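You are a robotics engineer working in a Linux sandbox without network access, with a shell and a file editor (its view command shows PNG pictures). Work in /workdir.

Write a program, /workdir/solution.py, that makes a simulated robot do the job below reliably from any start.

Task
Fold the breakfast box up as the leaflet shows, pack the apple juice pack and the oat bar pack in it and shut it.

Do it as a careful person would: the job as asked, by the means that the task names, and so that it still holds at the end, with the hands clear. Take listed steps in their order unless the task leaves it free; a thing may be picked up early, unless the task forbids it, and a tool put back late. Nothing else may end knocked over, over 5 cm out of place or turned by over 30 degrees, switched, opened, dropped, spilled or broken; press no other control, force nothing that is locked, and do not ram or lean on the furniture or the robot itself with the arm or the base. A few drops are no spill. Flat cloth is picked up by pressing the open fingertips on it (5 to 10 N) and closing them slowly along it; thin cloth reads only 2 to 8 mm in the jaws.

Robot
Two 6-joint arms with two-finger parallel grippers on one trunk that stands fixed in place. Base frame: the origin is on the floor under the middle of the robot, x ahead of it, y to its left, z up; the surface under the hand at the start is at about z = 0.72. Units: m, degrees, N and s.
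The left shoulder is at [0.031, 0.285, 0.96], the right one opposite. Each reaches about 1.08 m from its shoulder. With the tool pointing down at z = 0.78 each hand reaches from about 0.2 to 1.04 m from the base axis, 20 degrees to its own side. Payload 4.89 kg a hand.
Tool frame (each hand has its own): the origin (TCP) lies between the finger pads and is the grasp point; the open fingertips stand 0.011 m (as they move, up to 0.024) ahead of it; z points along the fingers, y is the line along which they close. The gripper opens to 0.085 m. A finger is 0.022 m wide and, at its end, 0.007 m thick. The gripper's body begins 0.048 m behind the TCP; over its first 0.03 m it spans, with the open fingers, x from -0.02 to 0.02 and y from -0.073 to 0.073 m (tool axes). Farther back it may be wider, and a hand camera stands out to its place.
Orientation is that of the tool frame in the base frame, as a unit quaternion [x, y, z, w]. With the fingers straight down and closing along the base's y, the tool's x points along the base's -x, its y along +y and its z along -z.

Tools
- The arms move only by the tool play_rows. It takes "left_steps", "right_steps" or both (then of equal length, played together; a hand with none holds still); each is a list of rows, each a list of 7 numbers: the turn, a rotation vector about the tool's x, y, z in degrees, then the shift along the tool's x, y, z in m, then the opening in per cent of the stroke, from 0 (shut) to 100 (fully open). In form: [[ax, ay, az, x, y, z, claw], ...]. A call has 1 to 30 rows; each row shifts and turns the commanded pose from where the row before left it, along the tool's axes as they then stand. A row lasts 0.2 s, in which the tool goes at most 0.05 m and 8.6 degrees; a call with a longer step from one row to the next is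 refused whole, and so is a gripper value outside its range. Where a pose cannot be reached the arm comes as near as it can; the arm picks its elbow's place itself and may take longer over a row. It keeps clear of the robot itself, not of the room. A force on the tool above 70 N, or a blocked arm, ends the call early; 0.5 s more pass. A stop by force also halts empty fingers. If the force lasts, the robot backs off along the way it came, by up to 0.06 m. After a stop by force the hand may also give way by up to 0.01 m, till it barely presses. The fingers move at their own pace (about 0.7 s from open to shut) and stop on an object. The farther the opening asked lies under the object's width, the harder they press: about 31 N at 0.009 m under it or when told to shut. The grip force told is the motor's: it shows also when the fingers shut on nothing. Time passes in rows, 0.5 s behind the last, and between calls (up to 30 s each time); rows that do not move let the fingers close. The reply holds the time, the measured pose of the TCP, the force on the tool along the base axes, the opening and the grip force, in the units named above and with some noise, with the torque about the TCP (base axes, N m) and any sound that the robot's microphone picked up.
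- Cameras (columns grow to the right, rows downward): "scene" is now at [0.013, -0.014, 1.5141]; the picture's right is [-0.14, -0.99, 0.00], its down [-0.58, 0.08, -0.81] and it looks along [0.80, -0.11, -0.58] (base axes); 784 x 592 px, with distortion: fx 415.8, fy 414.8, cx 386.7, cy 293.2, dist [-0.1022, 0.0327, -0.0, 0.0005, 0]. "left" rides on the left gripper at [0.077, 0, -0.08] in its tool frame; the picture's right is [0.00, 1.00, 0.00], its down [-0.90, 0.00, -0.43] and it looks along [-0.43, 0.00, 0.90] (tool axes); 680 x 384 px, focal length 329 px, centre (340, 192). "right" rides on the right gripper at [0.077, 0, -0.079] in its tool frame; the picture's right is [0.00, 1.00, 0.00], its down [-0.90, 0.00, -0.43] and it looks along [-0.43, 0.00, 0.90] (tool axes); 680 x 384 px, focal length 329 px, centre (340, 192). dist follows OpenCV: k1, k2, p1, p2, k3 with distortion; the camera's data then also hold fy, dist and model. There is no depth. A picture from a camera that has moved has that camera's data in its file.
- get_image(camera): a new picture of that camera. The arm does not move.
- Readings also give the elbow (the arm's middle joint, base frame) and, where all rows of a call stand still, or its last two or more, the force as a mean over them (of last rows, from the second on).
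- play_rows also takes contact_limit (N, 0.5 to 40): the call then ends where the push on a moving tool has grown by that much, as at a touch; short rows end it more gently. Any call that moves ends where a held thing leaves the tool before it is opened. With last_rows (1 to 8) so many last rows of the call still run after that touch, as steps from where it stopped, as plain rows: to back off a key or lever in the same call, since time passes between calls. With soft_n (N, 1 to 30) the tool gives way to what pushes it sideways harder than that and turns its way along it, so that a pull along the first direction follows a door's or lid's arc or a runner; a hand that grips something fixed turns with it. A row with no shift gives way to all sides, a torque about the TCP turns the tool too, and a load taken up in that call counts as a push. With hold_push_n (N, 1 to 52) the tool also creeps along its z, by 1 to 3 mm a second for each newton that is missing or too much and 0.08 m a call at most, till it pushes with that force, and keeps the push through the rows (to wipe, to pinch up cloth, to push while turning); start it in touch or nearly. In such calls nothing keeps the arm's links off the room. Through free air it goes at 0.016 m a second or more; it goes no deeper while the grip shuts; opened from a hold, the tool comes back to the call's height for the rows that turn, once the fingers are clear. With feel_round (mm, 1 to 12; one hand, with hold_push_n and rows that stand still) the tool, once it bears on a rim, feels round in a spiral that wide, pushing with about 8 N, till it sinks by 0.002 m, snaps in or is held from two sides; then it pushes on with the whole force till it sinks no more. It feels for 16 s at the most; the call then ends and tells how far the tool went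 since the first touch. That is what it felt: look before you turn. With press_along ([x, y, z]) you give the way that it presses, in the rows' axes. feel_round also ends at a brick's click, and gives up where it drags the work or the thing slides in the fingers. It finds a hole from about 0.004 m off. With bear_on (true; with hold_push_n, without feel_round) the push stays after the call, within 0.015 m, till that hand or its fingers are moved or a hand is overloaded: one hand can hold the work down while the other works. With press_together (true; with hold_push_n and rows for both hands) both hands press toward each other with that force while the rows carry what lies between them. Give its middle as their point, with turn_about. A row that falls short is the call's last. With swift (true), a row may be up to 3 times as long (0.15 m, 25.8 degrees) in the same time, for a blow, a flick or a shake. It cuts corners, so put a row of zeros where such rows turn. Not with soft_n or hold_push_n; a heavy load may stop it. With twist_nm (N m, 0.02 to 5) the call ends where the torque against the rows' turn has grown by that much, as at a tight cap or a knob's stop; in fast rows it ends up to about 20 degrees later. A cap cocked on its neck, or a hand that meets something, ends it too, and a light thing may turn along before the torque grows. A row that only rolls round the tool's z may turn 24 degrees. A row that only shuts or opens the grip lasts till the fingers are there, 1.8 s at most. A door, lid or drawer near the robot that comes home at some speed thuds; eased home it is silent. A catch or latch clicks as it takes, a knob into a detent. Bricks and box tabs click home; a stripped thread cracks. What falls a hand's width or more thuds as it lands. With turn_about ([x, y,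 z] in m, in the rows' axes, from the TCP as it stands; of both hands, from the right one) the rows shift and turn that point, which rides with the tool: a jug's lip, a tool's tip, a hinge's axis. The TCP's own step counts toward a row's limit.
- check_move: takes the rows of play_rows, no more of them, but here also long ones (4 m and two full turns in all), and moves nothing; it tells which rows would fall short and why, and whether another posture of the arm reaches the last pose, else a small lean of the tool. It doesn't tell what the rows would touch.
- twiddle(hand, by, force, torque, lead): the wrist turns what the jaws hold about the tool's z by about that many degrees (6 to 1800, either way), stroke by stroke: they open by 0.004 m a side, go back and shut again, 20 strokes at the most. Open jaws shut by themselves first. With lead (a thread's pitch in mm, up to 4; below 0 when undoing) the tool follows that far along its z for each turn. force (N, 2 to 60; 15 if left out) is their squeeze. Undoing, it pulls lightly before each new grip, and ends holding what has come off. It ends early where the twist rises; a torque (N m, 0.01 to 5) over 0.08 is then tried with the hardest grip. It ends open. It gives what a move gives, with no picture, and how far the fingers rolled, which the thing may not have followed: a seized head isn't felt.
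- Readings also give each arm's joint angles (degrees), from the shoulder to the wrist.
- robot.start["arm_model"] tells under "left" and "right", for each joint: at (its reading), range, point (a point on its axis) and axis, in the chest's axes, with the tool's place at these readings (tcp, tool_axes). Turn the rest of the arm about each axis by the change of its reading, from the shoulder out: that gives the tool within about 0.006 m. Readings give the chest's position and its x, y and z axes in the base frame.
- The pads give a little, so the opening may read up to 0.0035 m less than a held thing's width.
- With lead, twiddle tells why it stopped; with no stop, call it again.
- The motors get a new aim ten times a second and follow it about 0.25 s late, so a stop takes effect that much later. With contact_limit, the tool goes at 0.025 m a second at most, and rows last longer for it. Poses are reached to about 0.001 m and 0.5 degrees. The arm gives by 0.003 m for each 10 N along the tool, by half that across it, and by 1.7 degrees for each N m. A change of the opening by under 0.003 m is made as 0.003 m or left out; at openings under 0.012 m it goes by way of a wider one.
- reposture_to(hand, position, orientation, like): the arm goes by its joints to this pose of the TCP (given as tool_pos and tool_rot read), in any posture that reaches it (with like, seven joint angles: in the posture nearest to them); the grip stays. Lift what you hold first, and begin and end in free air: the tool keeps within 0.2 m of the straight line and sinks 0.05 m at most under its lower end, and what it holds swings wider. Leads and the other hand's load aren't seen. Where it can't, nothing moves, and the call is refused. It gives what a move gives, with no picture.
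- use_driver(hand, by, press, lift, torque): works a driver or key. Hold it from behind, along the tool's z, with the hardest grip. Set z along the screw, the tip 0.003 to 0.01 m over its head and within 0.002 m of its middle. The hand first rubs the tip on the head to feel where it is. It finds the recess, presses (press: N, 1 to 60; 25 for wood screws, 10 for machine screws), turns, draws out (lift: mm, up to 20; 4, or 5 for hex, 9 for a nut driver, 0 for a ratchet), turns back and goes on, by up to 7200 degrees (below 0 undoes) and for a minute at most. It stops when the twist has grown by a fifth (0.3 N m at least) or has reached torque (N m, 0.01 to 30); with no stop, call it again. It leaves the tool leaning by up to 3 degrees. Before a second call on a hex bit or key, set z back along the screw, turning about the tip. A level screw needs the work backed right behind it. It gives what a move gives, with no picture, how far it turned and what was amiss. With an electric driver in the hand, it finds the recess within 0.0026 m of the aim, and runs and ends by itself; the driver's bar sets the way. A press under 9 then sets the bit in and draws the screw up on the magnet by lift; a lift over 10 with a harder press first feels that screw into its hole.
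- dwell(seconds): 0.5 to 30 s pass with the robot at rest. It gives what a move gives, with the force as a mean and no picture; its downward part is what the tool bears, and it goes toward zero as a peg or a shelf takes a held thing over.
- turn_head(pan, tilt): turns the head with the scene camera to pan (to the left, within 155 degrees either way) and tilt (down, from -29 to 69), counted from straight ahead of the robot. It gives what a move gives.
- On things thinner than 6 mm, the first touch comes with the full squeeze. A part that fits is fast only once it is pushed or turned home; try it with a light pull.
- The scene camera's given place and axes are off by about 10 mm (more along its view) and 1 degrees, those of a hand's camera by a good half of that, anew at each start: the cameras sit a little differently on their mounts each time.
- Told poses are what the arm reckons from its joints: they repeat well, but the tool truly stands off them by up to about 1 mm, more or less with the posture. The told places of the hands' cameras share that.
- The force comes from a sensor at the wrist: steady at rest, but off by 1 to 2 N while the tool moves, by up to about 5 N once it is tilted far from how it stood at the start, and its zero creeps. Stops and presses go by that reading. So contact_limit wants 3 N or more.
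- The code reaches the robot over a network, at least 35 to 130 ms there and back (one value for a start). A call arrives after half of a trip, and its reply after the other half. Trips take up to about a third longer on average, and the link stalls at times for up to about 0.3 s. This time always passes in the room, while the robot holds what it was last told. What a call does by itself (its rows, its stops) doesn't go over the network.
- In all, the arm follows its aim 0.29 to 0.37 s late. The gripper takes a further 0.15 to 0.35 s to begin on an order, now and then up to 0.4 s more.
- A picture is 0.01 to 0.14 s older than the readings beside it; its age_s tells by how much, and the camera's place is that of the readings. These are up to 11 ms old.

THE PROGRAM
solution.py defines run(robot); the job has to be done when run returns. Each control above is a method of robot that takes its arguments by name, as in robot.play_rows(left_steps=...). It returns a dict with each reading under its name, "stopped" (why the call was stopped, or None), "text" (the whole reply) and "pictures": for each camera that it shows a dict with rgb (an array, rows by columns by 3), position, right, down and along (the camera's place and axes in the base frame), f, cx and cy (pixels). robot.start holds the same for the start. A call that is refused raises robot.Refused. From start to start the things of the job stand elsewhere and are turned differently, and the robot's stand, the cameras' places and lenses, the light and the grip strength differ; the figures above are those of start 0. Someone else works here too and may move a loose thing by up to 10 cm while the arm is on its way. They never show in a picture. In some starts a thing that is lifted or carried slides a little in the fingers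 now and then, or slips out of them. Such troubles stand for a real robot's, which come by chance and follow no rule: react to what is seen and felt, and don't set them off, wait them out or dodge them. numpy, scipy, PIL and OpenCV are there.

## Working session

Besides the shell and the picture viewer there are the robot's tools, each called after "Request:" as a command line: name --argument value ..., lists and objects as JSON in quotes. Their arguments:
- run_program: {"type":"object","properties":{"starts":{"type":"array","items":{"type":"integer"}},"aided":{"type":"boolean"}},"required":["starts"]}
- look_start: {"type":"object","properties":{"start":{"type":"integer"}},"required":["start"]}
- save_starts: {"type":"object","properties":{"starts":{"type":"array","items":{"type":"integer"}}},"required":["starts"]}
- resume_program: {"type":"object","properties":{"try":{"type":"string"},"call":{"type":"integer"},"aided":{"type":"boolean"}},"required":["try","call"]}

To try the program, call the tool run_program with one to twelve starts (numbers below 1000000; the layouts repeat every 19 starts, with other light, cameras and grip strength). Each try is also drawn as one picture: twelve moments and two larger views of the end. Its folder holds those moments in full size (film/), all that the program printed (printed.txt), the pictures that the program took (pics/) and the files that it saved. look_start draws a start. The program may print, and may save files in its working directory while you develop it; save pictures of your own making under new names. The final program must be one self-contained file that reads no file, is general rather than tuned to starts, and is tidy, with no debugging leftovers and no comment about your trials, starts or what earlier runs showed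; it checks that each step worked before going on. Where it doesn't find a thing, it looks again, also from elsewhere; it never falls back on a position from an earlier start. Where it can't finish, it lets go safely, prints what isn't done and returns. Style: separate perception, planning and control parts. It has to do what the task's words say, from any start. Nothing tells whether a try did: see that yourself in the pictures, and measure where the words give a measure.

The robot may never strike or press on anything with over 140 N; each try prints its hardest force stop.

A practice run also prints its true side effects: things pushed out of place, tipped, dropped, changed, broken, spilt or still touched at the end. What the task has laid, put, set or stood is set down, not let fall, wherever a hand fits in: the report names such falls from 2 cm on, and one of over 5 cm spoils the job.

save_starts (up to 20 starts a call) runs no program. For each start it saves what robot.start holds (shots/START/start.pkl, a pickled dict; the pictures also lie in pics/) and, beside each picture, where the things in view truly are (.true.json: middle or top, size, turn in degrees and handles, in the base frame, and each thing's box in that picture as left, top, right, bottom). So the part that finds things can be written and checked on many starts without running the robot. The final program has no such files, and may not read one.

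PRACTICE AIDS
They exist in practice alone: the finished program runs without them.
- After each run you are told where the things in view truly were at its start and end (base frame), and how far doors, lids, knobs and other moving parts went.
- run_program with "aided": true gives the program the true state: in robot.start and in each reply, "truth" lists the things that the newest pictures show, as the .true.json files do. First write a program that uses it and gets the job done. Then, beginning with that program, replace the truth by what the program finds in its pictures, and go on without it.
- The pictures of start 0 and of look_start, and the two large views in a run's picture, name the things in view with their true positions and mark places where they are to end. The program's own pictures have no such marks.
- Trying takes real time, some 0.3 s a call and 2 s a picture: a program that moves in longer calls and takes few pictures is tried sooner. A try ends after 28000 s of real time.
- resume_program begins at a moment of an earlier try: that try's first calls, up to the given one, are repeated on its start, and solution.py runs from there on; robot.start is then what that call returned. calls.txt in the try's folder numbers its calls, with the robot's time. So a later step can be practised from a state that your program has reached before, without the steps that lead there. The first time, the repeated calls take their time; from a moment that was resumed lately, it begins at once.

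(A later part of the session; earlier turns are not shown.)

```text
truly, at the end (base frame, m): hopper lid middle [0.585, 0.5, 0.733], turned -80.0 degrees; green hopper middle [0.69, 0.515, 0.767], turned -83.0 degrees; paddle wheel middle [0.581, 0.603, 0.738], turned 8.0 degrees; breakfast box right wall top middle [0.589, -0.092, 0.79], turned to 93.3 degrees (shut 90.0, open 0.0); breakfast box left wall top middle [0.59, 0.088, 0.791], turned to 90.3 degrees (shut 90.0, open 0.0); breakfast box right outer wall middle [0.589, -0.095, 0.756], turned to 89.6 degrees (shut 90.0, open 0.0); breakfast box left outer wall middle [0.59, 0.092, 0.756], turned to 89.6 degrees (shut 90.0, open 0.0); breakfast box right lid wing middle [0.59, -0.084, 0.762], turned to 90.1 degrees (shut 90.0, open 0.0); breakfast box right inner wall middle [0.589, -0.088, 0.756], turned to 86.1 degrees (shut 90.0, open 0.0); chute middle [0.68, 0.62, 0.762], turned -85.0 degrees; breakfast box left inner wall middle [0.59, 0.085, 0.757], turned to 89.1 degrees (shut 90.0, open 0.0); breakfast box left lid wing middle [0.591, 0.08, 0.762], turned to 90.2 degrees (shut 90.0, open 0.0); breakfast box lid middle [0.59, -0.002, 0.788], turned to 91.2 degrees (shut 90.0, open 0.0); breakfast box front wall middle [0.53, -0.001, 0.756], turned to 89.3 degrees (shut 90.0, open 0.0); breakfast box tuck flap middle [0.533, -0.001, 0.755], turned to 88.4 degrees (shut 90.0, open 0.0)
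truly, parts that move: breakfast box left inner wall turns from 90 (shut) to 0 (open) degrees: 0 at the start, 0 to 111.2 on the way, 89.1 at the end; breakfast box left wall top turns from 90 (shut) to 0 (open) degrees: 0 at the start, 0 to 91.4 on the way, 90.3 at the end; breakfast box left outer wall turns from 90 (shut) to 0 (open) degrees: -0 at the start, -0 to 90.3 on the way, 89.6 at the end; breakfast box left back ear turns from 90 (shut) to 0 (open) degrees: 0 at the start, -71.1 to 151.3 on the way, 89.5 at the end; breakfast box left front ear turns from 90 (shut) to 0 (open) degrees: -0 at the start, -71.9 to 151.5 on the way, 89.5 at the end; breakfast box left lid wing turns from 90 (shut) to 0 (open) degrees: 0 at the start, 0 to 155.1 on the way, 90.2 at the end; breakfast box back wall turns from 90 (shut) to 0 (open) degrees: -0 at the start, -0.8 to 159 on the way, 91.1 at the end; breakfast box front wall turns from 90 (shut) to 0 (open) degrees: 0 at the start, 0 to 159.3 on the way, 89.3 at the end
The box is folded, packed and shut.

start 19009: the program ran to its end; ended at 656 s after 457 calls; force stops 0; side effects: none; picture: runs/081_start19009/film.png
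truly, at the start (base frame, m): breakfast box middle [0.641, -0.095, 0.721], turned -82.0 degrees; apple juice pack middle [0.801, 0.161, 0.736], turned -72.0 degrees; breakfast box inside top [0.645, -0.095, 0.723], turned -82.0 degrees; oat bar pack middle [0.872, -0.292, 0.729], turned -58.0 degrees; breakfast box left inner wall middle [0.611, 0.105, 0.721], turned to 0.0 degrees (shut 90.0, open 0.0); breakfast box left wall top middle [0.616, 0.069, 0.721], turned to 0.0 degrees (shut 90.0, open 0.0); breakfast box left front ear middle [0.533, 0.006, 0.721], turned to -0.0 degrees (shut 90.0, open 0.0); breakfast box left outer wall middle [0.622, 0.031, 0.721], turned to -0.0 degrees (shut 90.0, open 0.0); breakfast box left back ear middle [0.715, 0.033, 0.721], turned to 0.0 degrees (shut 90.0, open 0.0); hopper lid middle [0.585, 0.35, 0.733], turned -80.0 degrees; green hopper middle [0.69, 0.365, 0.767], turned -83.0 degrees; breakfast box front wall middle [0.549, -0.109, 0.721], turned to 0.0 degrees (shut 90.0, open 0.0); breakfast box left lid wing middle [0.809, 0.038, 0.721], turned to 0.0 degrees (shut 90.0, open 0.0); breakfast box back wall middle [0.734, -0.082, 0.721], turned to -0.0 degrees (shut 90.0, open 0.0); paddle wheel middle [0.581, 0.453, 0.738], turned 8.0 degrees
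truly, at the end (base frame, m): paddle wheel middle [0.581, 0.453, 0.738], turned 8.0 degrees; hopper lid middle [0.585, 0.35, 0.733], turned -80.0 degrees; green hopper middle [0.69, 0.365, 0.767], turned -83.0 degrees; chute middle [0.68, 0.47, 0.762], turned -85.0 degrees; breakfast box right wall top middle [0.592, -0.092, 0.79], turned to 93.6 degrees (shut 90.0, open 0.0); breakfast box left wall top middle [0.591, 0.088, 0.79], turned to 92.1 degrees (shut 90.0, open 0.0); breakfast box right outer wall middle [0.592, -0.096, 0.756], turned to 89.6 degrees (shut 90.0, open 0.0); breakfast box left outer wall middle [0.591, 0.091, 0.756], turned to 89.6 degrees (shut 90.0, open 0.0); breakfast box right lid wing middle [0.593, -0.084, 0.762], turned to 89.4 degrees (shut 90.0, open 0.0); breakfast box right inner wall middle [0.592, -0.089, 0.756], turned to 85.8 degrees (shut 90.0, open 0.0); breakfast box left inner wall middle [0.591, 0.084, 0.756], turned to 87.3 degrees (shut 90.0, open 0.0); breakfast box left lid wing middle [0.592, 0.079, 0.763], turned to 91.1 degrees (shut 90.0, open 0.0); breakfast box lid middle [0.592, -0.002, 0.788], turned to 91.2 degrees (shut 90.0, open 0.0); breakfast box front wall middle [0.532, -0.002, 0.756], turned to 89.3 degrees (shut 90.0, open 0.0); breakfast box tuck flap middle [0.535, -0.002, 0.755], turned to 88.5 degrees (shut 90.0, open 0.0)
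truly, parts that move: breakfast box left inner wall turns from 90 (shut) to 0 (open) degrees: 0 at the start, 0 to 118.8 on the way, 87.3 at the end; breakfast box left wall top turns from 90 (shut) to 0 (open) degrees: 0 at the start, 0 to 93.2 on the way, 92.1 at the end; breakfast box left front ear turns from 90 (shut) to 0 (open) degrees: -0 at the start, -68.3 to 152.7 on the way, 89.5 at the end; breakfast box left outer wall turns from 90 (shut) to 0 (open) degrees: -0 at the start, -0 to 90.4 on the way, 89.6 at the end; breakfast box left back ear turns from 90 (shut) to 0 (open) degrees: 0 at the start, -70.8 to 149.6 on the way, 89.5 at the end; breakfast box front wall turns from 90 (shut) to 0 (open) degrees: 0 at the start, 0 to 158.1 on the way, 89.3 at the end; breakfast box left lid wing turns from 90 (shut) to 0 (open) degrees: 0 at the start, 0 to 156.3 on the way, 91.1 at the end; breakfast box back wall turns from 90 (shut) to 0 (open) degrees: -0 at the start, -0.7 to 158.9 on the way, 91.1 at the end
The box is folded, packed and shut.

start 47510: the program ran to its end; ended at 655 s after 460 calls; force stops 0; side effects: none; picture: runs/081_start47510/film.png
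truly, at the start (base frame, m): breakfast box middle [0.715, 0.031, 0.721], turned -89.0 degrees; apple juice pack middle [0.733, 0.367, 0.736], turned -44.0 degrees; breakfast box inside top [0.719, 0.031, 0.723], turned -89.0 degrees; oat bar pack middle [0.674, -0.266, 0.729], turned 162.0 degrees; breakfast box left front ear middle [0.622, 0.146, 0.721], turned to -0.0 degrees (shut 90.0, open 0.0); breakfast box left inner wall middle [0.713, 0.234, 0.721], turned to 0.0 degrees (shut 90.0, open 0.0); breakfast box left wall top middle [0.713, 0.196, 0.721], turned to 0.0 degrees (shut 90.0, open 0.0); breakfast box right front ear middle [0.625, -0.087, 0.721], turned to -0.0 degrees (shut 90.0, open 0.0); breakfast box left outer wall middle [0.714, 0.159, 0.721], turned to -0.0 degrees (shut 90.0, open 0.0); breakfast box right inner wall middle [0.718, -0.173, 0.721], turned to 0.0 degrees (shut 90.0, open 0.0); breakfast box right wall top middle [0.717, -0.135, 0.721], turned to 0.0 degrees (shut 90.0, open 0.0); breakfast box front wall middle [0.622, 0.029, 0.721], turned to 0.0 degrees (shut 90.0, open 0.0); breakfast box right outer wall middle [0.717, -0.097, 0.721], turned to -0.0 degrees (shut 90.0, open 0.0); breakfast box left back ear middle [0.806, 0.148, 0.721], turned to 0.0 degrees (shut 90.0, open 0.0); hopper lid middle [0.635, 0.5, 0.733], turned -80.0 degrees; green hopper middle [0.74, 0.515, 0.767], turned -83.0 degrees
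truly, at the end (base frame, m): hopper lid middle [0.635, 0.5, 0.733], turned -80.0 degrees; paddle wheel middle [0.631, 0.603, 0.738], turned 8.0 degrees; green hopper middle [0.74, 0.515, 0.767], turned -83.0 degrees; breakfast box right wall top middle [0.641, -0.094, 0.79], turned to 93.0 degrees (shut 90.0, open 0.0); breakfast box left wall top middle [0.641, 0.087, 0.79], turned to 93.6 degrees (shut 90.0, open 0.0); breakfast box right front ear middle [0.608, -0.094, 0.755], turned to 89.5 degrees (shut 90.0, open 0.0); breakfast box right outer wall middle [0.642, -0.097, 0.756], turned to 89.6 degrees (shut 90.0, open 0.0); breakfast box right inner wall middle [0.641, -0.09, 0.756], turned to 86.4 degrees (shut 90.0, open 0.0); breakfast box right lid wing middle [0.643, -0.085, 0.762], turned to 91.0 degrees (shut 90.0, open 0.0); breakfast box left outer wall middle [0.641, 0.09, 0.756], turned to 89.6 degrees (shut 90.0, open 0.0); breakfast box left inner wall middle [0.641, 0.083, 0.756], turned to 85.8 degrees (shut 90.0, open 0.0); breakfast box left lid wing middle [0.642, 0.078, 0.762], turned to 90.7 degrees (shut 90.0, open 0.0); chute middle [0.73, 0.62, 0.762], turned -85.0 degrees
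truly, parts that move: breakfast box left front ear turns from 90 (shut) to 0 (open) degrees: -0 at the start, -70.2 to 151.5 on the way, 89.5 at the end; breakfast box left inner wall turns from 90 (shut) to 0 (open) degrees: 0 at the start, 0 to 109.8 on the way, 85.8 at the end; breakfast box left wall top turns from 90 (shut) to 0 (open) degrees: 0 at the start, 0 to 98.9 on the way, 93.6 at the end; breakfast box right front ear turns from 90 (shut) to 0 (open) degrees: -0 at the start, -70.2 to 154.9 on the way, 89.5 at the end; breakfast box left outer wall turns from 90 (shut) to 0 (open) degrees: -0 at the start, -0 to 90.3 on the way, 89.6 at the end; breakfast box right inner wall turns from 90 (shut) to 0 (open) degrees: 0 at the start, 0 to 109.8 on the way, 86.4 at the end; breakfast box right wall top turns from 90 (shut) to 0 (open) degrees: 0 at the start, 0 to 98.7 on the way, 93 at the end; breakfast box front wall turns from 90 (shut) to 0 (open) degrees: 0 at the start, 0 to 158.8 on the way, 89.3 at the end
The box is folded, packed and shut.

start 171011: the program ran to its end; ended at 687 s after 472 calls; force stops 0; side effects: none; picture: runs/081_start171011/film.png
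truly, at the start (base frame, m): breakfast box middle [0.64, -0.018, 0.721], turned -122.0 degrees; apple juice pack middle [0.655, 0.258, 0.736], turned 59.0 degrees; breakfast box inside top [0.643, -0.02, 0.723], turned -122.0 degrees; oat bar pack middle [0.642, -0.334, 0.729], turned -102.0 degrees; green hopper middle [0.64, 0.365, 0.767], turned -83.0 degrees; breakfast box left inner wall middle [0.748, 0.154, 0.721], turned to 0.0 degrees (shut 90.0, open 0.0); breakfast box left wall top middle [0.728, 0.123, 0.721], turned to 0.0 degrees (shut 90.0, open 0.0); breakfast box left front ear middle [0.624, 0.13, 0.721], turned to -0.0 degrees (shut 90.0, open 0.0); breakfast box left outer wall middle [0.708, 0.091, 0.721], turned to -0.0 degrees (shut 90.0, open 0.0); hopper lid middle [0.535, 0.35, 0.733], turned -80.0 degrees; chute middle [0.63, 0.47, 0.762], turned -85.0 degrees; breakfast box right lid wing middle [0.739, -0.208, 0.721], turned to 0.0 degrees (shut 90.0, open 0.0); breakfast box left back ear middle [0.78, 0.032, 0.721], turned to 0.0 degrees (shut 90.0, open 0.0); breakfast box right back ear middle [0.656, -0.165, 0.721], turned to 0.0 degrees (shut 90.0, open 0.0); paddle wheel middle [0.531, 0.453, 0.738], turned 8.0 degrees; breakfast box front wall middle [0.561, 0.032, 0.721], turned to 0.0 degrees (shut 90.0, open 0.0)
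truly, at the end (base frame, m): paddle wheel middle [0.531, 0.453, 0.738], turned 8.0 degrees; hopper lid middle [0.535, 0.35, 0.733], turned -80.0 degrees; green hopper middle [0.64, 0.365, 0.767], turned -83.0 degrees; chute middle [0.63, 0.47, 0.762], turned -85.0 degrees; breakfast box right wall top middle [0.555, -0.094, 0.79], turned to 93.5 degrees (shut 90.0, open 0.0); breakfast box left wall top middle [0.557, 0.086, 0.79], turned to 93.7 degrees (shut 90.0, open 0.0); breakfast box right outer wall middle [0.555, -0.097, 0.756], turned to 89.6 degrees (shut 90.0, open 0.0); breakfast box right lid wing middle [0.556, -0.086, 0.762], turned to 89.8 degrees (shut 90.0, open 0.0); breakfast box right inner wall middle [0.555, -0.09, 0.756], turned to 85.8 degrees (shut 90.0, open 0.0); breakfast box left outer wall middle [0.557, 0.09, 0.756], turned to 89.6 degrees (shut 90.0, open 0.0); breakfast box left inner wall middle [0.557, 0.083, 0.756], turned to 85.7 degrees (shut 90.0, open 0.0); breakfast box left lid wing middle [0.558, 0.078, 0.762], turned to 90.7 degrees (shut 90.0, open 0.0); dispenser stand middle [0.697, 0.65, 0.772], turned -90.0 degrees; breakfast box lid middle [0.556, -0.004, 0.788], turned to 91.2 degrees (shut 90.0, open 0.0); breakfast box front wall middle [0.497, -0.003, 0.756], turned to 89.3 degrees (shut 90.0, open 0.0); breakfast box tuck flap middle [0.5, -0.003, 0.755], turned to 88.4 degrees (shut 90.0, open 0.0)
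truly, parts that move: breakfast box left inner wall turns from 90 (shut) to 0 (open) degrees: 0 at the start, 0 to 109.2 on the way, 85.7 at the end; breakfast box left wall top turns from 90 (shut) to 0 (open) degrees: 0 at the start, 0 to 98.6 on the way, 93.7 at the end; breakfast box left front ear turns from 90 (shut) to 0 (open) degrees: -0 at the start, -71.1 to 151.6 on the way, 89.5 at the end; breakfast box left outer wall turns from 90 (shut) to 0 (open) degrees: -0 at the start, -0 to 90.3 on the way, 89.6 at the end; breakfast box right lid wing turns from 90 (shut) to 0 (open) degrees: 0 at the start, 0 to 154 on the way, 89.8 at the end; breakfast box left back ear turns from 90 (shut) to 0 (open) degrees: 0 at the start, -71.4 to 149.2 on the way, 89.5 at the end; breakfast box right back ear turns from 90 (shut) to 0 (open) degrees: 0 at the start, -64.6 to 147.4 on the way, 89.5 at the end; breakfast box front wall turns from 90 (shut) to 0 (open) degrees: 0 at the start, 0 to 159.1 on the way, 89.3 at the end
The box is folded, packed and shut.
```

```bash
cd /workdir && md5sum solution.py build/final_081.py && ls runs/081_start4088 && ls runs/081_start4088/pics | tail -30 && cat runs/081_start4088/printed.txt && tail -40 runs/081_start4088/calls.txt | cut -c1-200
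```

```text
a9c1f5dd8fde9097c319e9eeb3a7f4a4  solution.py
a9c1f5dd8fde9097c319e9eeb3a7f4a4  build/final_081.py
calls.txt
film
film.png
pics
printed.txt
solution.py
411_right.json
411_right.png
420_scene.json
420_scene.png
423_left.json
423_left.png
424_right.json
424_right.png
426_left.json
426_left.png
427_right.json
427_right.png
429_left.json
429_left.png
430_right.json
430_right.png
438_scene.json
438_scene.png
441_left.json
441_left.png
442_right.json
442_right.png
444_left.json
444_left.png
445_right.json
445_right.png
447_left.json
447_left.png
448_right.json
448_right.png
Once more packing the oat bar: the oat bar pack is not in the box.
Once more packing the oat bar: the oat bar pack is not to be seen.
Gave up packing the oat bar: the oat bar pack is not to be seen.
Not done: packing the oat bar, packing the apple juice, folding the right wing, folding the left wing, folding the flap, shutting the lid.
385 556.0 s play_rows
386 557.5 s play_rows
387 559.4 s play_rows
388 561.1 s play_rows
389 561.3 s get_image
390 562.7 s play_rows
391 564.4 s play_rows
392 564.5 s get_image
393 564.8 s get_image
394 567.4 s play_rows
395 567.6 s get_image
396 567.7 s get_image
397 570.1 s play_rows
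398 570.2 s get_image
399 570.5 s get_image
400 571.8 s play_rows
401 573.3 s play_rows
402 575.2 s play_rows
403 576.1 s play_rows
404 577.7 s play_rows
405 579.6 s play_rows
406 582.3 s play_rows
407 582.4 s get_image
408 583.8 s play_rows
409 585.4 s play_rows
410 585.5 s get_image
411 585.9 s get_image
412 588.5 s play_rows
413 588.6 s get_image
414 588.7 s get_image
415 591.1 s play_rows
416 591.2 s get_image
417 591.5 s get_image
418 592.8 s play_rows
419 594.4 s play_rows
420 596.3 s play_rows
421 597.2 s play_rows
422 598.7 s play_rows
423 600.6 s play_rows
424 603.3 s play_rows
```

```bash
cd /workdir && wc -l src/*.py && cat src/5_job.py
```

```text
  207 src/1_geometry.py
  501 src/2_perception.py
  586 src/3_planning.py
  122 src/4_control.py
  536 src/5_job.py
 1952 total


# ======================================================================================
# The job
# ======================================================================================

TRIES = 3               # for each step
SET_TIME = 5            # a crease has to be held this long to take its set
LID_LEAN = -33          # the lid bends back over the hand that folds the back wall
EAR_LEAN = -38          # the ears drag on the table while their wall is raised
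ROCKING_FORCE = 12      # N


class Job:
    """Does the steps in the leaflet's order and looks at the box after each."""

    def __init__(self, robot):
        self.arms = Arms(robot)
        self.eyes = Eyes(robot)
        self.box = None
        self.edge = None
        self.holder = None      # the hand that holds the box down
        self.carried = None     # the grip on a pack that is off the table
        self.bar = None         # how the bar lies in the box

    def steps(self):
        return [('finding the blank', self.survey),
                ('making room for the work', self.make_room),
                ('folding the back wall', self.fold_back_wall),
                ('folding the front wall', self.fold_front_wall),
                ('folding the right ears', partial(self.fold_ears, 'right')),
                ('folding the left ears', partial(self.fold_ears, 'left')),
                ('folding the left side wall', partial(self.fold_side_wall, 'left')),
                ('folding the right side wall', partial(self.fold_side_wall, 'right')),
                ("sliding the box off the table's edge", self.slide_inward),
                ('packing the oat bar', self.pack_bar),
                ('packing the apple juice', self.pack_juice),
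                ('folding the right wing', partial(self.fold_wing, 'right')),
                ('folding the left wing', partial(self.fold_wing, 'left')),
                ('folding the flap', self.fold_flap),
                ('shutting the lid', self.shut_lid)]

    # ---- Checking the steps and getting over mishaps

    def attempt(self, name, step):
        """Does a step; if it fails, the hands draw back and begin it anew."""
        for _ in range(TRIES - 1):
            try:
                return step()
            except Trouble as trouble:
                print(f'Once more {name}: {trouble}.')
                self.withdraw()
        return step()

    @contextmanager
    def folding(self, expected, least):
        """Ends a fold, even one cut short, with a look at whether its creases stand at their least angles."""
        unsure = least
        try:
            yield
        except Trouble as trouble:
            print(f'A fold was cut short: {trouble}.')
            self.withdraw()
            self.stand_by()
            unsure = expected
        self.look(expected, unsure)
        for crease, angle in least.items():
            if self.box.angles[crease] < angle:
                raise Trouble(f'the {crease} stands at {self.box.angles[crease]:.0f} degrees')

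    def withdraw(self):
        """Sets down what is carried, draws the fingers out, the holding hand's last, and parks the hands."""
        if self.carried:
            with suppress(Trouble):
                self.lower(self.carried, self.carried.sunk(self.arms.aim[self.carried.hand]))
        for hand in sorted(HANDS, key=lambda hand: hand == self.holder):
            with suppress(Trouble):
                self.arms.relax(hand)
                self.arms.set_opening(hand, self.arms.measured(hand).opening + 0.012)
                self.arms.move(hand, backed(self.arms.aim[hand], 0.08), step=0.015)
        self.park()

    # ---- Moving and looking in the box's frame

    def go(self, hand, *poses, **options):
        return self.go_both({hand: poses}, **options)

    def go_both(self, paths, **options):
        return self.arms.move_both({hand: [self.box.frame.place(pose) for pose in poses]
                                    for hand, poses in paths.items()}, **options)

    def look(self, folds=None, unsure=()):
        """Finds the box anew, given the folds just made; tells whether it stood where expected."""
        expected = self.box.folded(folds or {})
        found = self.eyes.locate(expected, unsure) or self.eyes.locate(expected, unsure)
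        if found is None:
            raise Trouble('the box is not to be seen')
        self.box = expected.at(found.frame).folded({crease: found.angles[crease] for crease in folds or {}})
        distance, swing = expected.frame.offset_to(found.frame)
        return distance < 0.006 and abs(swing) < 3

    def reach(self, paths):
        """Takes hands to poses near the box, and anew if the box has been moved meanwhile."""
        for _ in range(3):
            self.go_both(paths)
            if self.look():
                return
            paths = {hand: poses[-1:] for hand, poses in paths.items()}
        raise Trouble('the box does not stay in place')

    def stand_by(self):
        self.go_both({hand: [standby(side)] for hand, side in SIDE.items()})

    def park(self):
        self.holder = None
        self.arms.move_both({hand: way_to_park(hand, self.arms.aim[hand]) for hand in HANDS})

    # ---- Holding and sliding the box

    def hold_down(self, hand, hold, force=25):
        self.go(hand, on_floor(*hold, 0.035))
        self.go(hand, on_floor(*hold, 0.012))
        self.go(hand, on_floor(*hold, 0.0015), step=0.004)
        self.bear_on(hand, force)

    def bear_on(self, hand, force):
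        for _ in range(3):
            self.arms.press(hand, force)
            if self.arms.force(hand) > force / 2:
                self.holder = hand
                return
        raise Trouble('the hand finds no hold on the box')

    def let_go(self, height=0.03):
        opening = self.arms.aim[self.holder].opening
        self.arms.rise(self.holder, height, opening + 0.005 if opening else 0.0)
        self.holder = None

    def slide(self, holds, goal):
        """Presses fingertips on the card and takes it along over the table."""
        self.go_both({hand: [on_floor(*hold, 0.015)] for hand, hold in holds.items()})
        self.go_both({hand: [on_floor(*hold)] for hand, hold in holds.items()}, step=0.004)
        frames = slide_frames(self.box.frame, goal)
        self.arms.move_both({hand: [frame.place(on_floor(*hold)) for frame in frames]
                             for hand, hold in holds.items()})
        self.arms.move_both({hand: [frames[-1].place(on_floor(*hold, 0.04))] for hand, hold in holds.items()})
        self.box = self.box.at(goal)
        self.look()

    def stands_at(self, goal, tolerance, swing_tolerance):
        distance, swing = self.box.frame.offset_to(goal)
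        return distance < tolerance and abs(swing) < swing_tolerance

    def drag_blank(self, goal):
        for _ in range(9):
            if self.stands_at(goal, 0.003, 1):
                return
            stage = drag_stage(self.box.frame, goal)
            holds = drag_holds(self.box.frame, stage, self.edge)
            self.go_both({hand: [on_floor(*hold, 0.05)] for hand, hold in holds.items()})
            if self.look():
                self.slide(holds, stage)
        raise Trouble("the blank does not come to the table's edge")

    def shove(self, hand, goal, tolerance=0.004):
        """A hand takes the box over and slides it by its floor to a place."""
        side = SIDE[hand]
        if self.holder == hand:
            self.let_go()
        else:
            if self.holder:
                self.let_go(0.1)
            self.go(HAND[-side], standby(-side))
            self.reach({hand: [standby(side), on_floor(*middle_hold(side), 0.1)]})
        for _ in range(7):
            if self.stands_at(goal, tolerance, 2.5):
                return
            self.go(hand, on_floor(*middle_hold(side), 0.04))
            self.slide({hand: middle_hold(side)}, shove_stage(self.box.frame, goal, tolerance))
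        raise Trouble('the box does not slide to its place')

    def hold_at(self, place, hand, hold):
        self.shove(hand, place)
        self.hold_down(hand, hold)
        self.look()

    # ---- Getting ready

    def survey(self):
        """Finds the blank, calibrates the cameras on it and finds the table's edge."""
        self.park()
        self.box = self.eyes.find_blank()
        for poses in zip(*(survey_poses(hand, self.box.frame.origin) for hand in HANDS)):
            self.arms.move_both({hand: [pose] for hand, pose in zip(HANDS, poses)})
            self.box = self.eyes.calibrate(self.box)
        self.edge = self.eyes.find_edge() or self.search(0.4, self.eyes.find_edge, "table's edge")
        self.park()

    def search(self, x, find, name):
        """Looks for a thing with the hands' cameras, from several places over the table."""
        self.park()
        for poses in search_poses(x):
            self.arms.move_both(poses)
            found = find()
            if found:
                self.park()
                return found
        raise Trouble(f'the {name} is not to be seen')

    def make_room(self):
        """Chooses where to work, and puts a pack aside if it lies where the blank or the hands have to go."""
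        packs = [self.find_pack(pack) for pack in (BAR, JUICE)]
        clutter = self.eyes.find_clutter(self.edge, self.box, packs)
        self.edge = best_station(self.edge, clutter)
        area = work_area(self.box.frame, self.edge)
        for lying in packs:
            if clearance(lying, area) < 0.012:
                self.put_aside(lying, area, clutter)

    # ---- Front and back wall

    def fold_back_wall(self):
        self.drag_blank(self.edge.moved(0, ROCKING_DEPTH))
        self.get_under_lid()
        self.hold_at(self.edge.moved(0, WALL_DEPTH), 'left', BACK_WALL_HOLD)
        with self.folding({'back wall': 90, 'lid': LID_LEAN, 'left back ear': EAR_LEAN, 'right back ear': EAR_LEAN},
                          {'back wall': 75, 'lid': -60}):
            self.go('right', *back_wall_raising(), step=0.03)
            self.overfold(1, back_wall_pose, 162, 163.5)
            self.go('right', *back_wall_leaving())

    def get_under_lid(self):
        """Rocks the blank on the table's edge to get a finger under its far end, and bends that end up."""
        self.go_both({'left': [on_floor(*ROCKING_HOLD, 0.04)], 'right': WAY_TO_FLAP})
        if not self.look():
            raise Trouble('the blank has been moved')
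        self.hold_down('left', ROCKING_HOLD, ROCKING_FORCE)
        self.rock(22)
        self.go('right', UNDER_FLAP)
        self.rock(-12)
        self.let_go()
        self.hold_down('left', middle_hold(-1))
        self.go('right', *(under_lid(angle) for angle in (25, 38, 50, 65, 80)), step=0.03)
        self.arms.wait(3)
        self.go('right', *(under_lid(angle) for angle in (65, 50, 35)))
        self.look({'back wall': 35, 'lid': 2}, ['back wall'])
        if self.box.angles['back wall'] < 15:
            raise Trouble('no finger gets under the lid')

    def rock(self, angle):
        start = self.edge.take_in(self.arms.aim['left'])
        poses = [self.edge.place(swung(start, np.zeros(3), rx(angle * step / 6))) for step in range(1, 7)]
        self.arms.move('left', *poses, hold_push_n=ROCKING_FORCE, bear_on=True)

    def overfold(self, end, pose_at, angle, goal):
        """Bends a wall on until the hand, which gives under the load, truly holds it at an angle."""
        for _ in range(6):
            self.go('right', pose_at(angle), step=0.004, settle=1)
            reached = wall_angle_at(end, self.box.frame.take_in(self.arms.measured('right')))
            if reached > goal - 1 or self.arms.force('right') > 40:
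                break
            angle += min(goal - reached, 6)
        self.arms.wait(SET_TIME)

    def fold_front_wall(self):
        self.hold_at(front_wall_place(self.edge), 'left', FRONT_WALL_HOLD)
        with self.folding({'front wall': 90, 'left front ear': EAR_LEAN, 'right front ear': EAR_LEAN},
                          {'front wall': 75}):
            self.go('right', *front_wall_raising(), step=0.03)
            self.overfold(-1, front_wall_pose, 160, 158)
            self.go('right', *front_wall_leaving())

    # ---- Ears and side walls

    def fold_ears(self, hand):
        side = SIDE[hand]
        ears = [f'{hand} front ear', f'{hand} back ear']
        self.hold_at(front_wall_place(self.edge), HAND[-side], middle_hold(-side))
        with self.folding(dict.fromkeys(ears, 88), dict.fromkeys(ears, 60)):
            for end in (-1, 1):
                self.go(hand, *ear_folding(side, end), step=0.03)
                self.arms.wait(SET_TIME)
                self.go(hand, *ear_leaving(side, end))
            self.go(hand, standby(side))

    def fold_side_wall(self, hand):
        side = SIDE[hand]
        parts = [f'{hand} {part}' for part in ('outer wall', 'wall top', 'inner wall')]
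        self.hold_at(self.edge.moved(0, FOLDING_DEPTH), HAND[-side], side_wall_hold(-side))
        self.arms.clicks = 0
        with self.folding(dict.fromkeys(parts, 90), {parts[0]: 75}):
            self.right_walls(hand)
            self.get_under_side_wall(hand)
            self.go(hand, *side_wall_lifting(side), step=0.02, settle=2)
            self.go(hand, *(side_wall_raised(side, angle) for angle in (70, 80, 90)), step=0.015)
            self.go(hand, *side_wall_rolling(side), step=0.01, swing=5)
            self.go(hand, *side_wall_closing(side), step=0.002, settle=2)
            self.press_tabs_home(hand)
            self.arms.rise(hand, 0.1)
            self.go(hand, standby(side))
        if not self.arms.clicks:
            raise Trouble(f'the tabs of the {hand} side wall have not clicked home')
        self.box = self.box.locked([*parts, f'{hand} front ear', f'{hand} back ear'])

    def right_walls(self, hand):
        """Pushes the back and the front wall upright, so that their ears stand on the floor."""
        for end in (1, -1):
            way, upright = wall_righting(SIDE[hand], end)
            self.go(hand, *way)
            self.go(hand, upright, step=0.004, settle=1)
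            self.go(hand, way[-1], step=0.006)
            self.go(hand, *way[::-1])

    def get_under_side_wall(self, hand):
        dive = side_wall_dive(SIDE[hand])
        self.go(hand, dive[0])
        self.look()
        self.go(hand, dive[1])
        if not self.go(hand, *dive[2:], step=0.005, contact_limit=10):
            raise Trouble('no finger gets under the side wall')

    def press_tabs_home(self, hand):
        """Pinches the double wall shut and pushes it down until its tabs click into the floor."""
        side = SIDE[hand]
        for first, height, force in ((0.008, 0.0255, 50), (0.0, 0.016, 56), (0.0, 0.016, 60)):
            for opening in np.arange(first, -0.001, -0.004):
                self.go(hand, side_wall_pinch(side, height, opening), step=0.004, settle=2)
                if self.arms.measured(hand).opening < DOUBLE_WALL + 0.0003:
                    break
            self.arms.push_down(hand, force)
            self.arms.relax(hand)
            self.arms.set_opening(hand, 0.0255)
            if self.arms.clicks:
                return

    def slide_inward(self):
        self.box = self.box.locked(['front wall', 'back wall'])
        self.shove('left', packing_place(self.edge), 0.012)
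        self.park()

    # ---- Packs

    def find_pack(self, pack):
        return (self.eyes.find_pack(pack, self.box, ['scene'])
                or self.search(self.edge.x, partial(self.eyes.find_pack, pack, self.box, HANDS), pack.name))

    def holds_pack(self, hand):
        return self.eyes.sees_held(hand) or self.arms.grip_force(hand) > 0.7

    def pick_up(self, lying):
        hand = 'left' if lying.frame.y > self.box.frame.y else 'right'
        for _ in range(4):
            grip = self.straddle(hand, lying)
            if grip and self.squeeze(grip):
                self.eyes.memorise(hand, grip.lying)
                self.carried = grip
                self.arms.move(hand, grip.pose(0.015, grip.shut), step=0.01)
                self.arms.move(hand, grip.pose(0.04, grip.shut), step=0.02)
                if self.holds_pack(hand):
                    return grip
                self.carried = None
            self.arms.set_opening(hand, Grip(hand, lying).wide)
            self.arms.rise(hand, TABLE_Z + 0.19 - self.arms.aim[hand].position[2])
            seen = self.eyes.find_pack(lying.pack, self.box, [hand])
            if seen is None:
                self.park()
            lying = seen or self.find_pack(lying.pack)
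        raise Trouble(f'the {lying.pack.name} cannot be picked up')

    def straddle(self, hand, lying):
        """Lowers the open fingers round a pack, watching that it stays where it is."""
        for height, leeway, options in ((0.16, 0.03, {}), (0.07, 0.015, {}), (0.03, 0.008, {}),
                                        (0, 0.006, dict(step=0.005, contact_limit=5))):
            grip = Grip(hand, lying)
            arrived = self.arms.move(hand, grip.pose(height, grip.wide), **options)
            lying = self.eyes.find_pack(lying.pack, self.box, [hand])
            if not arrived or lying is None or grip.frame.offset_to(lying.frame)[0] > leeway:
                return None
        return grip

    def squeeze(self, grip):
        """Closes the fingers in light touches, each a little closer, until they bear on the pack.

        The fingers can neither creep nor make a small step, and a deep first touch dents a carton.
        """
        for under in SQUEEZES:
            grip.shut = grip.lying.width - under
            self.arms.set_opening(grip.hand, grip.shut + 0.004)
            self.arms.set_opening(grip.hand, grip.shut)
            if under > LEAST_SQUEEZE and self.arms.grip_force(grip.hand) > grip.lying.pack.grip_force:
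                return True
        return self.arms.grip_force(grip.hand) > 0.5

    def set_down(self, grip, frame, point, yaw=0.0, lean=0.0):
        """Lowers the pack to a point of a frame, or until it touches, and draws the fingers out."""
        def over(height):
            return frame.place(grip.carrying(vec(*point) + (0, 0, height), yaw, lean))

        self.arms.move(grip.hand, over(0.015), step=0.03)
        self.lower(grip, over(0.0005))

    def lower(self, grip, pose):
        """After an early touch the hand eases off, so that the opening fingers do not jam."""
        self.carried = None
        if not self.arms.move(grip.hand, pose, step=0.003, settle=1, contact_limit=6):
            self.arms.rise(grip.hand, 0.002)
        self.arms.set_opening(grip.hand, grip.loose)
        self.arms.rise(grip.hand, 0.03, step=0.01)

    def still_carries(self, grip):
        if not self.holds_pack(grip.hand):
            self.carried = None
        return self.carried is not None

    def put_aside(self, lying, area, clutter):
        grip = self.pick_up(lying)
        place = spare_place(grip.lying.at(grip.frame), self.edge, area, clutter)
        self.arms.move(grip.hand, place.place(grip.carrying((0, 0, 0.03))), step=0.03)
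        if self.still_carries(grip):
            self.set_down(grip, place, (0, 0, 0))
        self.park()
        if clearance(self.find_pack(lying.pack), area) < 0.002:
            raise Trouble(f'the {lying.pack.name} is still in the way')

    def put_in_box(self, lying, place):
        """Takes a pack to a place in the box, unless it is in the box already; tells how it lies there."""
        if lies_in(lying, self.box):
            return lying
        grip = self.pick_up(lying)
        hand, yaw = grip.hand, 90 - SIDE[grip.hand] * 90
        self.look()
        self.reach({hand: way_into_box(grip, self.box, place.lean)})
        if self.still_carries(grip):
            self.go(hand, grip.carrying((*place.point[:2], 0.075), yaw, place.lean))
            self.set_down(grip, self.box.frame, place.point, yaw, place.lean)
            self.go(hand, grip.carrying(OVER_BOX, yaw, place.lean)._replace(opening=grip.loose), step=0.02)
        return self.find_in_box(lying.pack, hand)

    def find_in_box(self, pack, hand):
        """Makes sure, with the hand that is over the box, that a pack lies in it, and parks the hands."""
        lying = self.eyes.find_pack(pack, self.box, [hand])
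        self.park()
        lying = lying or self.find_pack(pack)
        if not lies_in(lying, self.box):
            raise Trouble(f'the {pack.name} is not in the box')
        return lying

    def pack_bar(self):
        """The bar is pushed to the back wall, which leaves room for the fingers that bring the juice."""
        self.bar = self.put_in_box(self.find_pack(BAR), BAR_PLACE)
        if front_of(self.bar, self.box) > BEFORE_BAR + PAD_HALF_WIDTH / 2:
            self.reach({'right': [bar_pusher(BEFORE_BAR, 0.13)]})
            self.go('right', bar_pusher(BEFORE_BAR, 0.045), step=0.03)
            if self.go('right', bar_pusher(BEFORE_BAR, 0.009), step=0.005, contact_limit=6):
                self.go('right', bar_pusher(0.024, 0.009), step=0.004)
                self.go('right', bar_pusher(0.005, 0.012))
            self.arms.rise('right', 0.05)
            self.go('right', INTO_BOX_VIEW)
            self.look()
            self.bar = self.find_in_box(BAR, 'right')

    def pack_juice(self):
        self.put_in_box(self.find_pack(JUICE), juice_place(self.bar, self.box))

    # ---- Lid

    def lid_lean(self):
        return self.box.angles['back wall'] + self.box.angles['lid'] - 90

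    def fold_wing(self, hand):
        """One hand pinches the lid while the other folds the wing."""
        side = SIDE[hand]
        other, lid = HAND[-side], self.lid_lean()
        ready = lid_pinch(-side, lid, 0.038, 0.05)
        self.look()
        self.reach({other: [beside(ready, -side), ready], hand: wing_approach(side, lid)})
        with self.folding({f'{hand} wing': 91, 'lid': lid}, {f'{hand} wing': 75}):
            self.go(other, lid_pinch(-side, lid, 0.038), step=0.015)
            self.arms.set_opening(other, 0.0)
            self.go(hand, *wing_folding(side, lid), step=0.03)
            self.arms.wait(SET_TIME)
            self.go(hand, *wing_leaving(side, lid))
            self.arms.set_opening(other, 0.038)
            self.go(other, ready, beside(ready, -side))

    def hold_rim(self, way):
        """The left hand holds the box by a side wall's rim; the right hand goes its way meanwhile."""
        self.reach({'left': [on_rim(-1, 0.1), on_rim(-1, 0.03)], 'right': way})
        self.go('left', on_rim(-1, 0.015))
        self.go('left', on_rim(-1, 0.002), step=0.004)
        self.bear_on('left', 15)
        self.look()

    def fold_flap(self):
        lid, flap, rest = self.lid_lean(), self.box.angles['flap'], SET_SHARE * FLAP_FOLD
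        ready = flap_pinch(lid, flap, 0.038, 0.06)
        self.hold_rim([beside(ready, 1), ready])
        with self.folding({'flap': rest}, {'flap': 35}):
            self.go('right', flap_pinch(lid, flap, 0.038), step=0.02)
            self.arms.set_opening('right', 0.0)
            self.go('right', *(flap_pinch(lid, angle, 0.0) for angle in np.linspace(flap, FLAP_FOLD, 14)[1:]))
            self.arms.wait(SET_TIME)
            self.go('right', *(flap_pinch(lid, angle, 0.0) for angle in np.linspace(FLAP_FOLD, rest, 7)[1:]))
            self.arms.set_opening('right', 0.038)
            self.go('right', flap_pinch(lid, rest, 0.038, 0.06))

    def shut_lid(self):
        lid = self.lid_lean()
        if not self.holder:
            self.hold_rim([standby(1)])
        with self.folding({'lid': 90, 'flap': 90}, {'lid': 80}):
            self.go('right', *lid_approach(lid), step=0.03)
            self.go('right', *lid_lowering(lid), step=0.012, swing=5)
            self.go('right', *flap_tucking(lid), step=0.012, swing=5)
            self.go('right', *lid_pressing(), step=0.012, swing=5)
            self.arms.wait(8)
            self.arms.rise('right', 0.06, step=0.01)
            self.let_go()
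            self.stand_by()
            self.arms.wait(5)
        self.park()


def run(robot):
    job = Job(robot)
    steps = job.steps()
    for number, (name, step) in enumerate(steps):
        try:
            job.attempt(name, step)
        except (Trouble, robot.Refused) as trouble:
            print(f'Gave up {name}: {trouble}.')
            print('Not done:', ', '.join(name for name, _ in steps[number:]) + '.')
            with suppress(Trouble, robot.Refused):
                job.withdraw()
            return
    print('The box is folded, packed and shut.')
```

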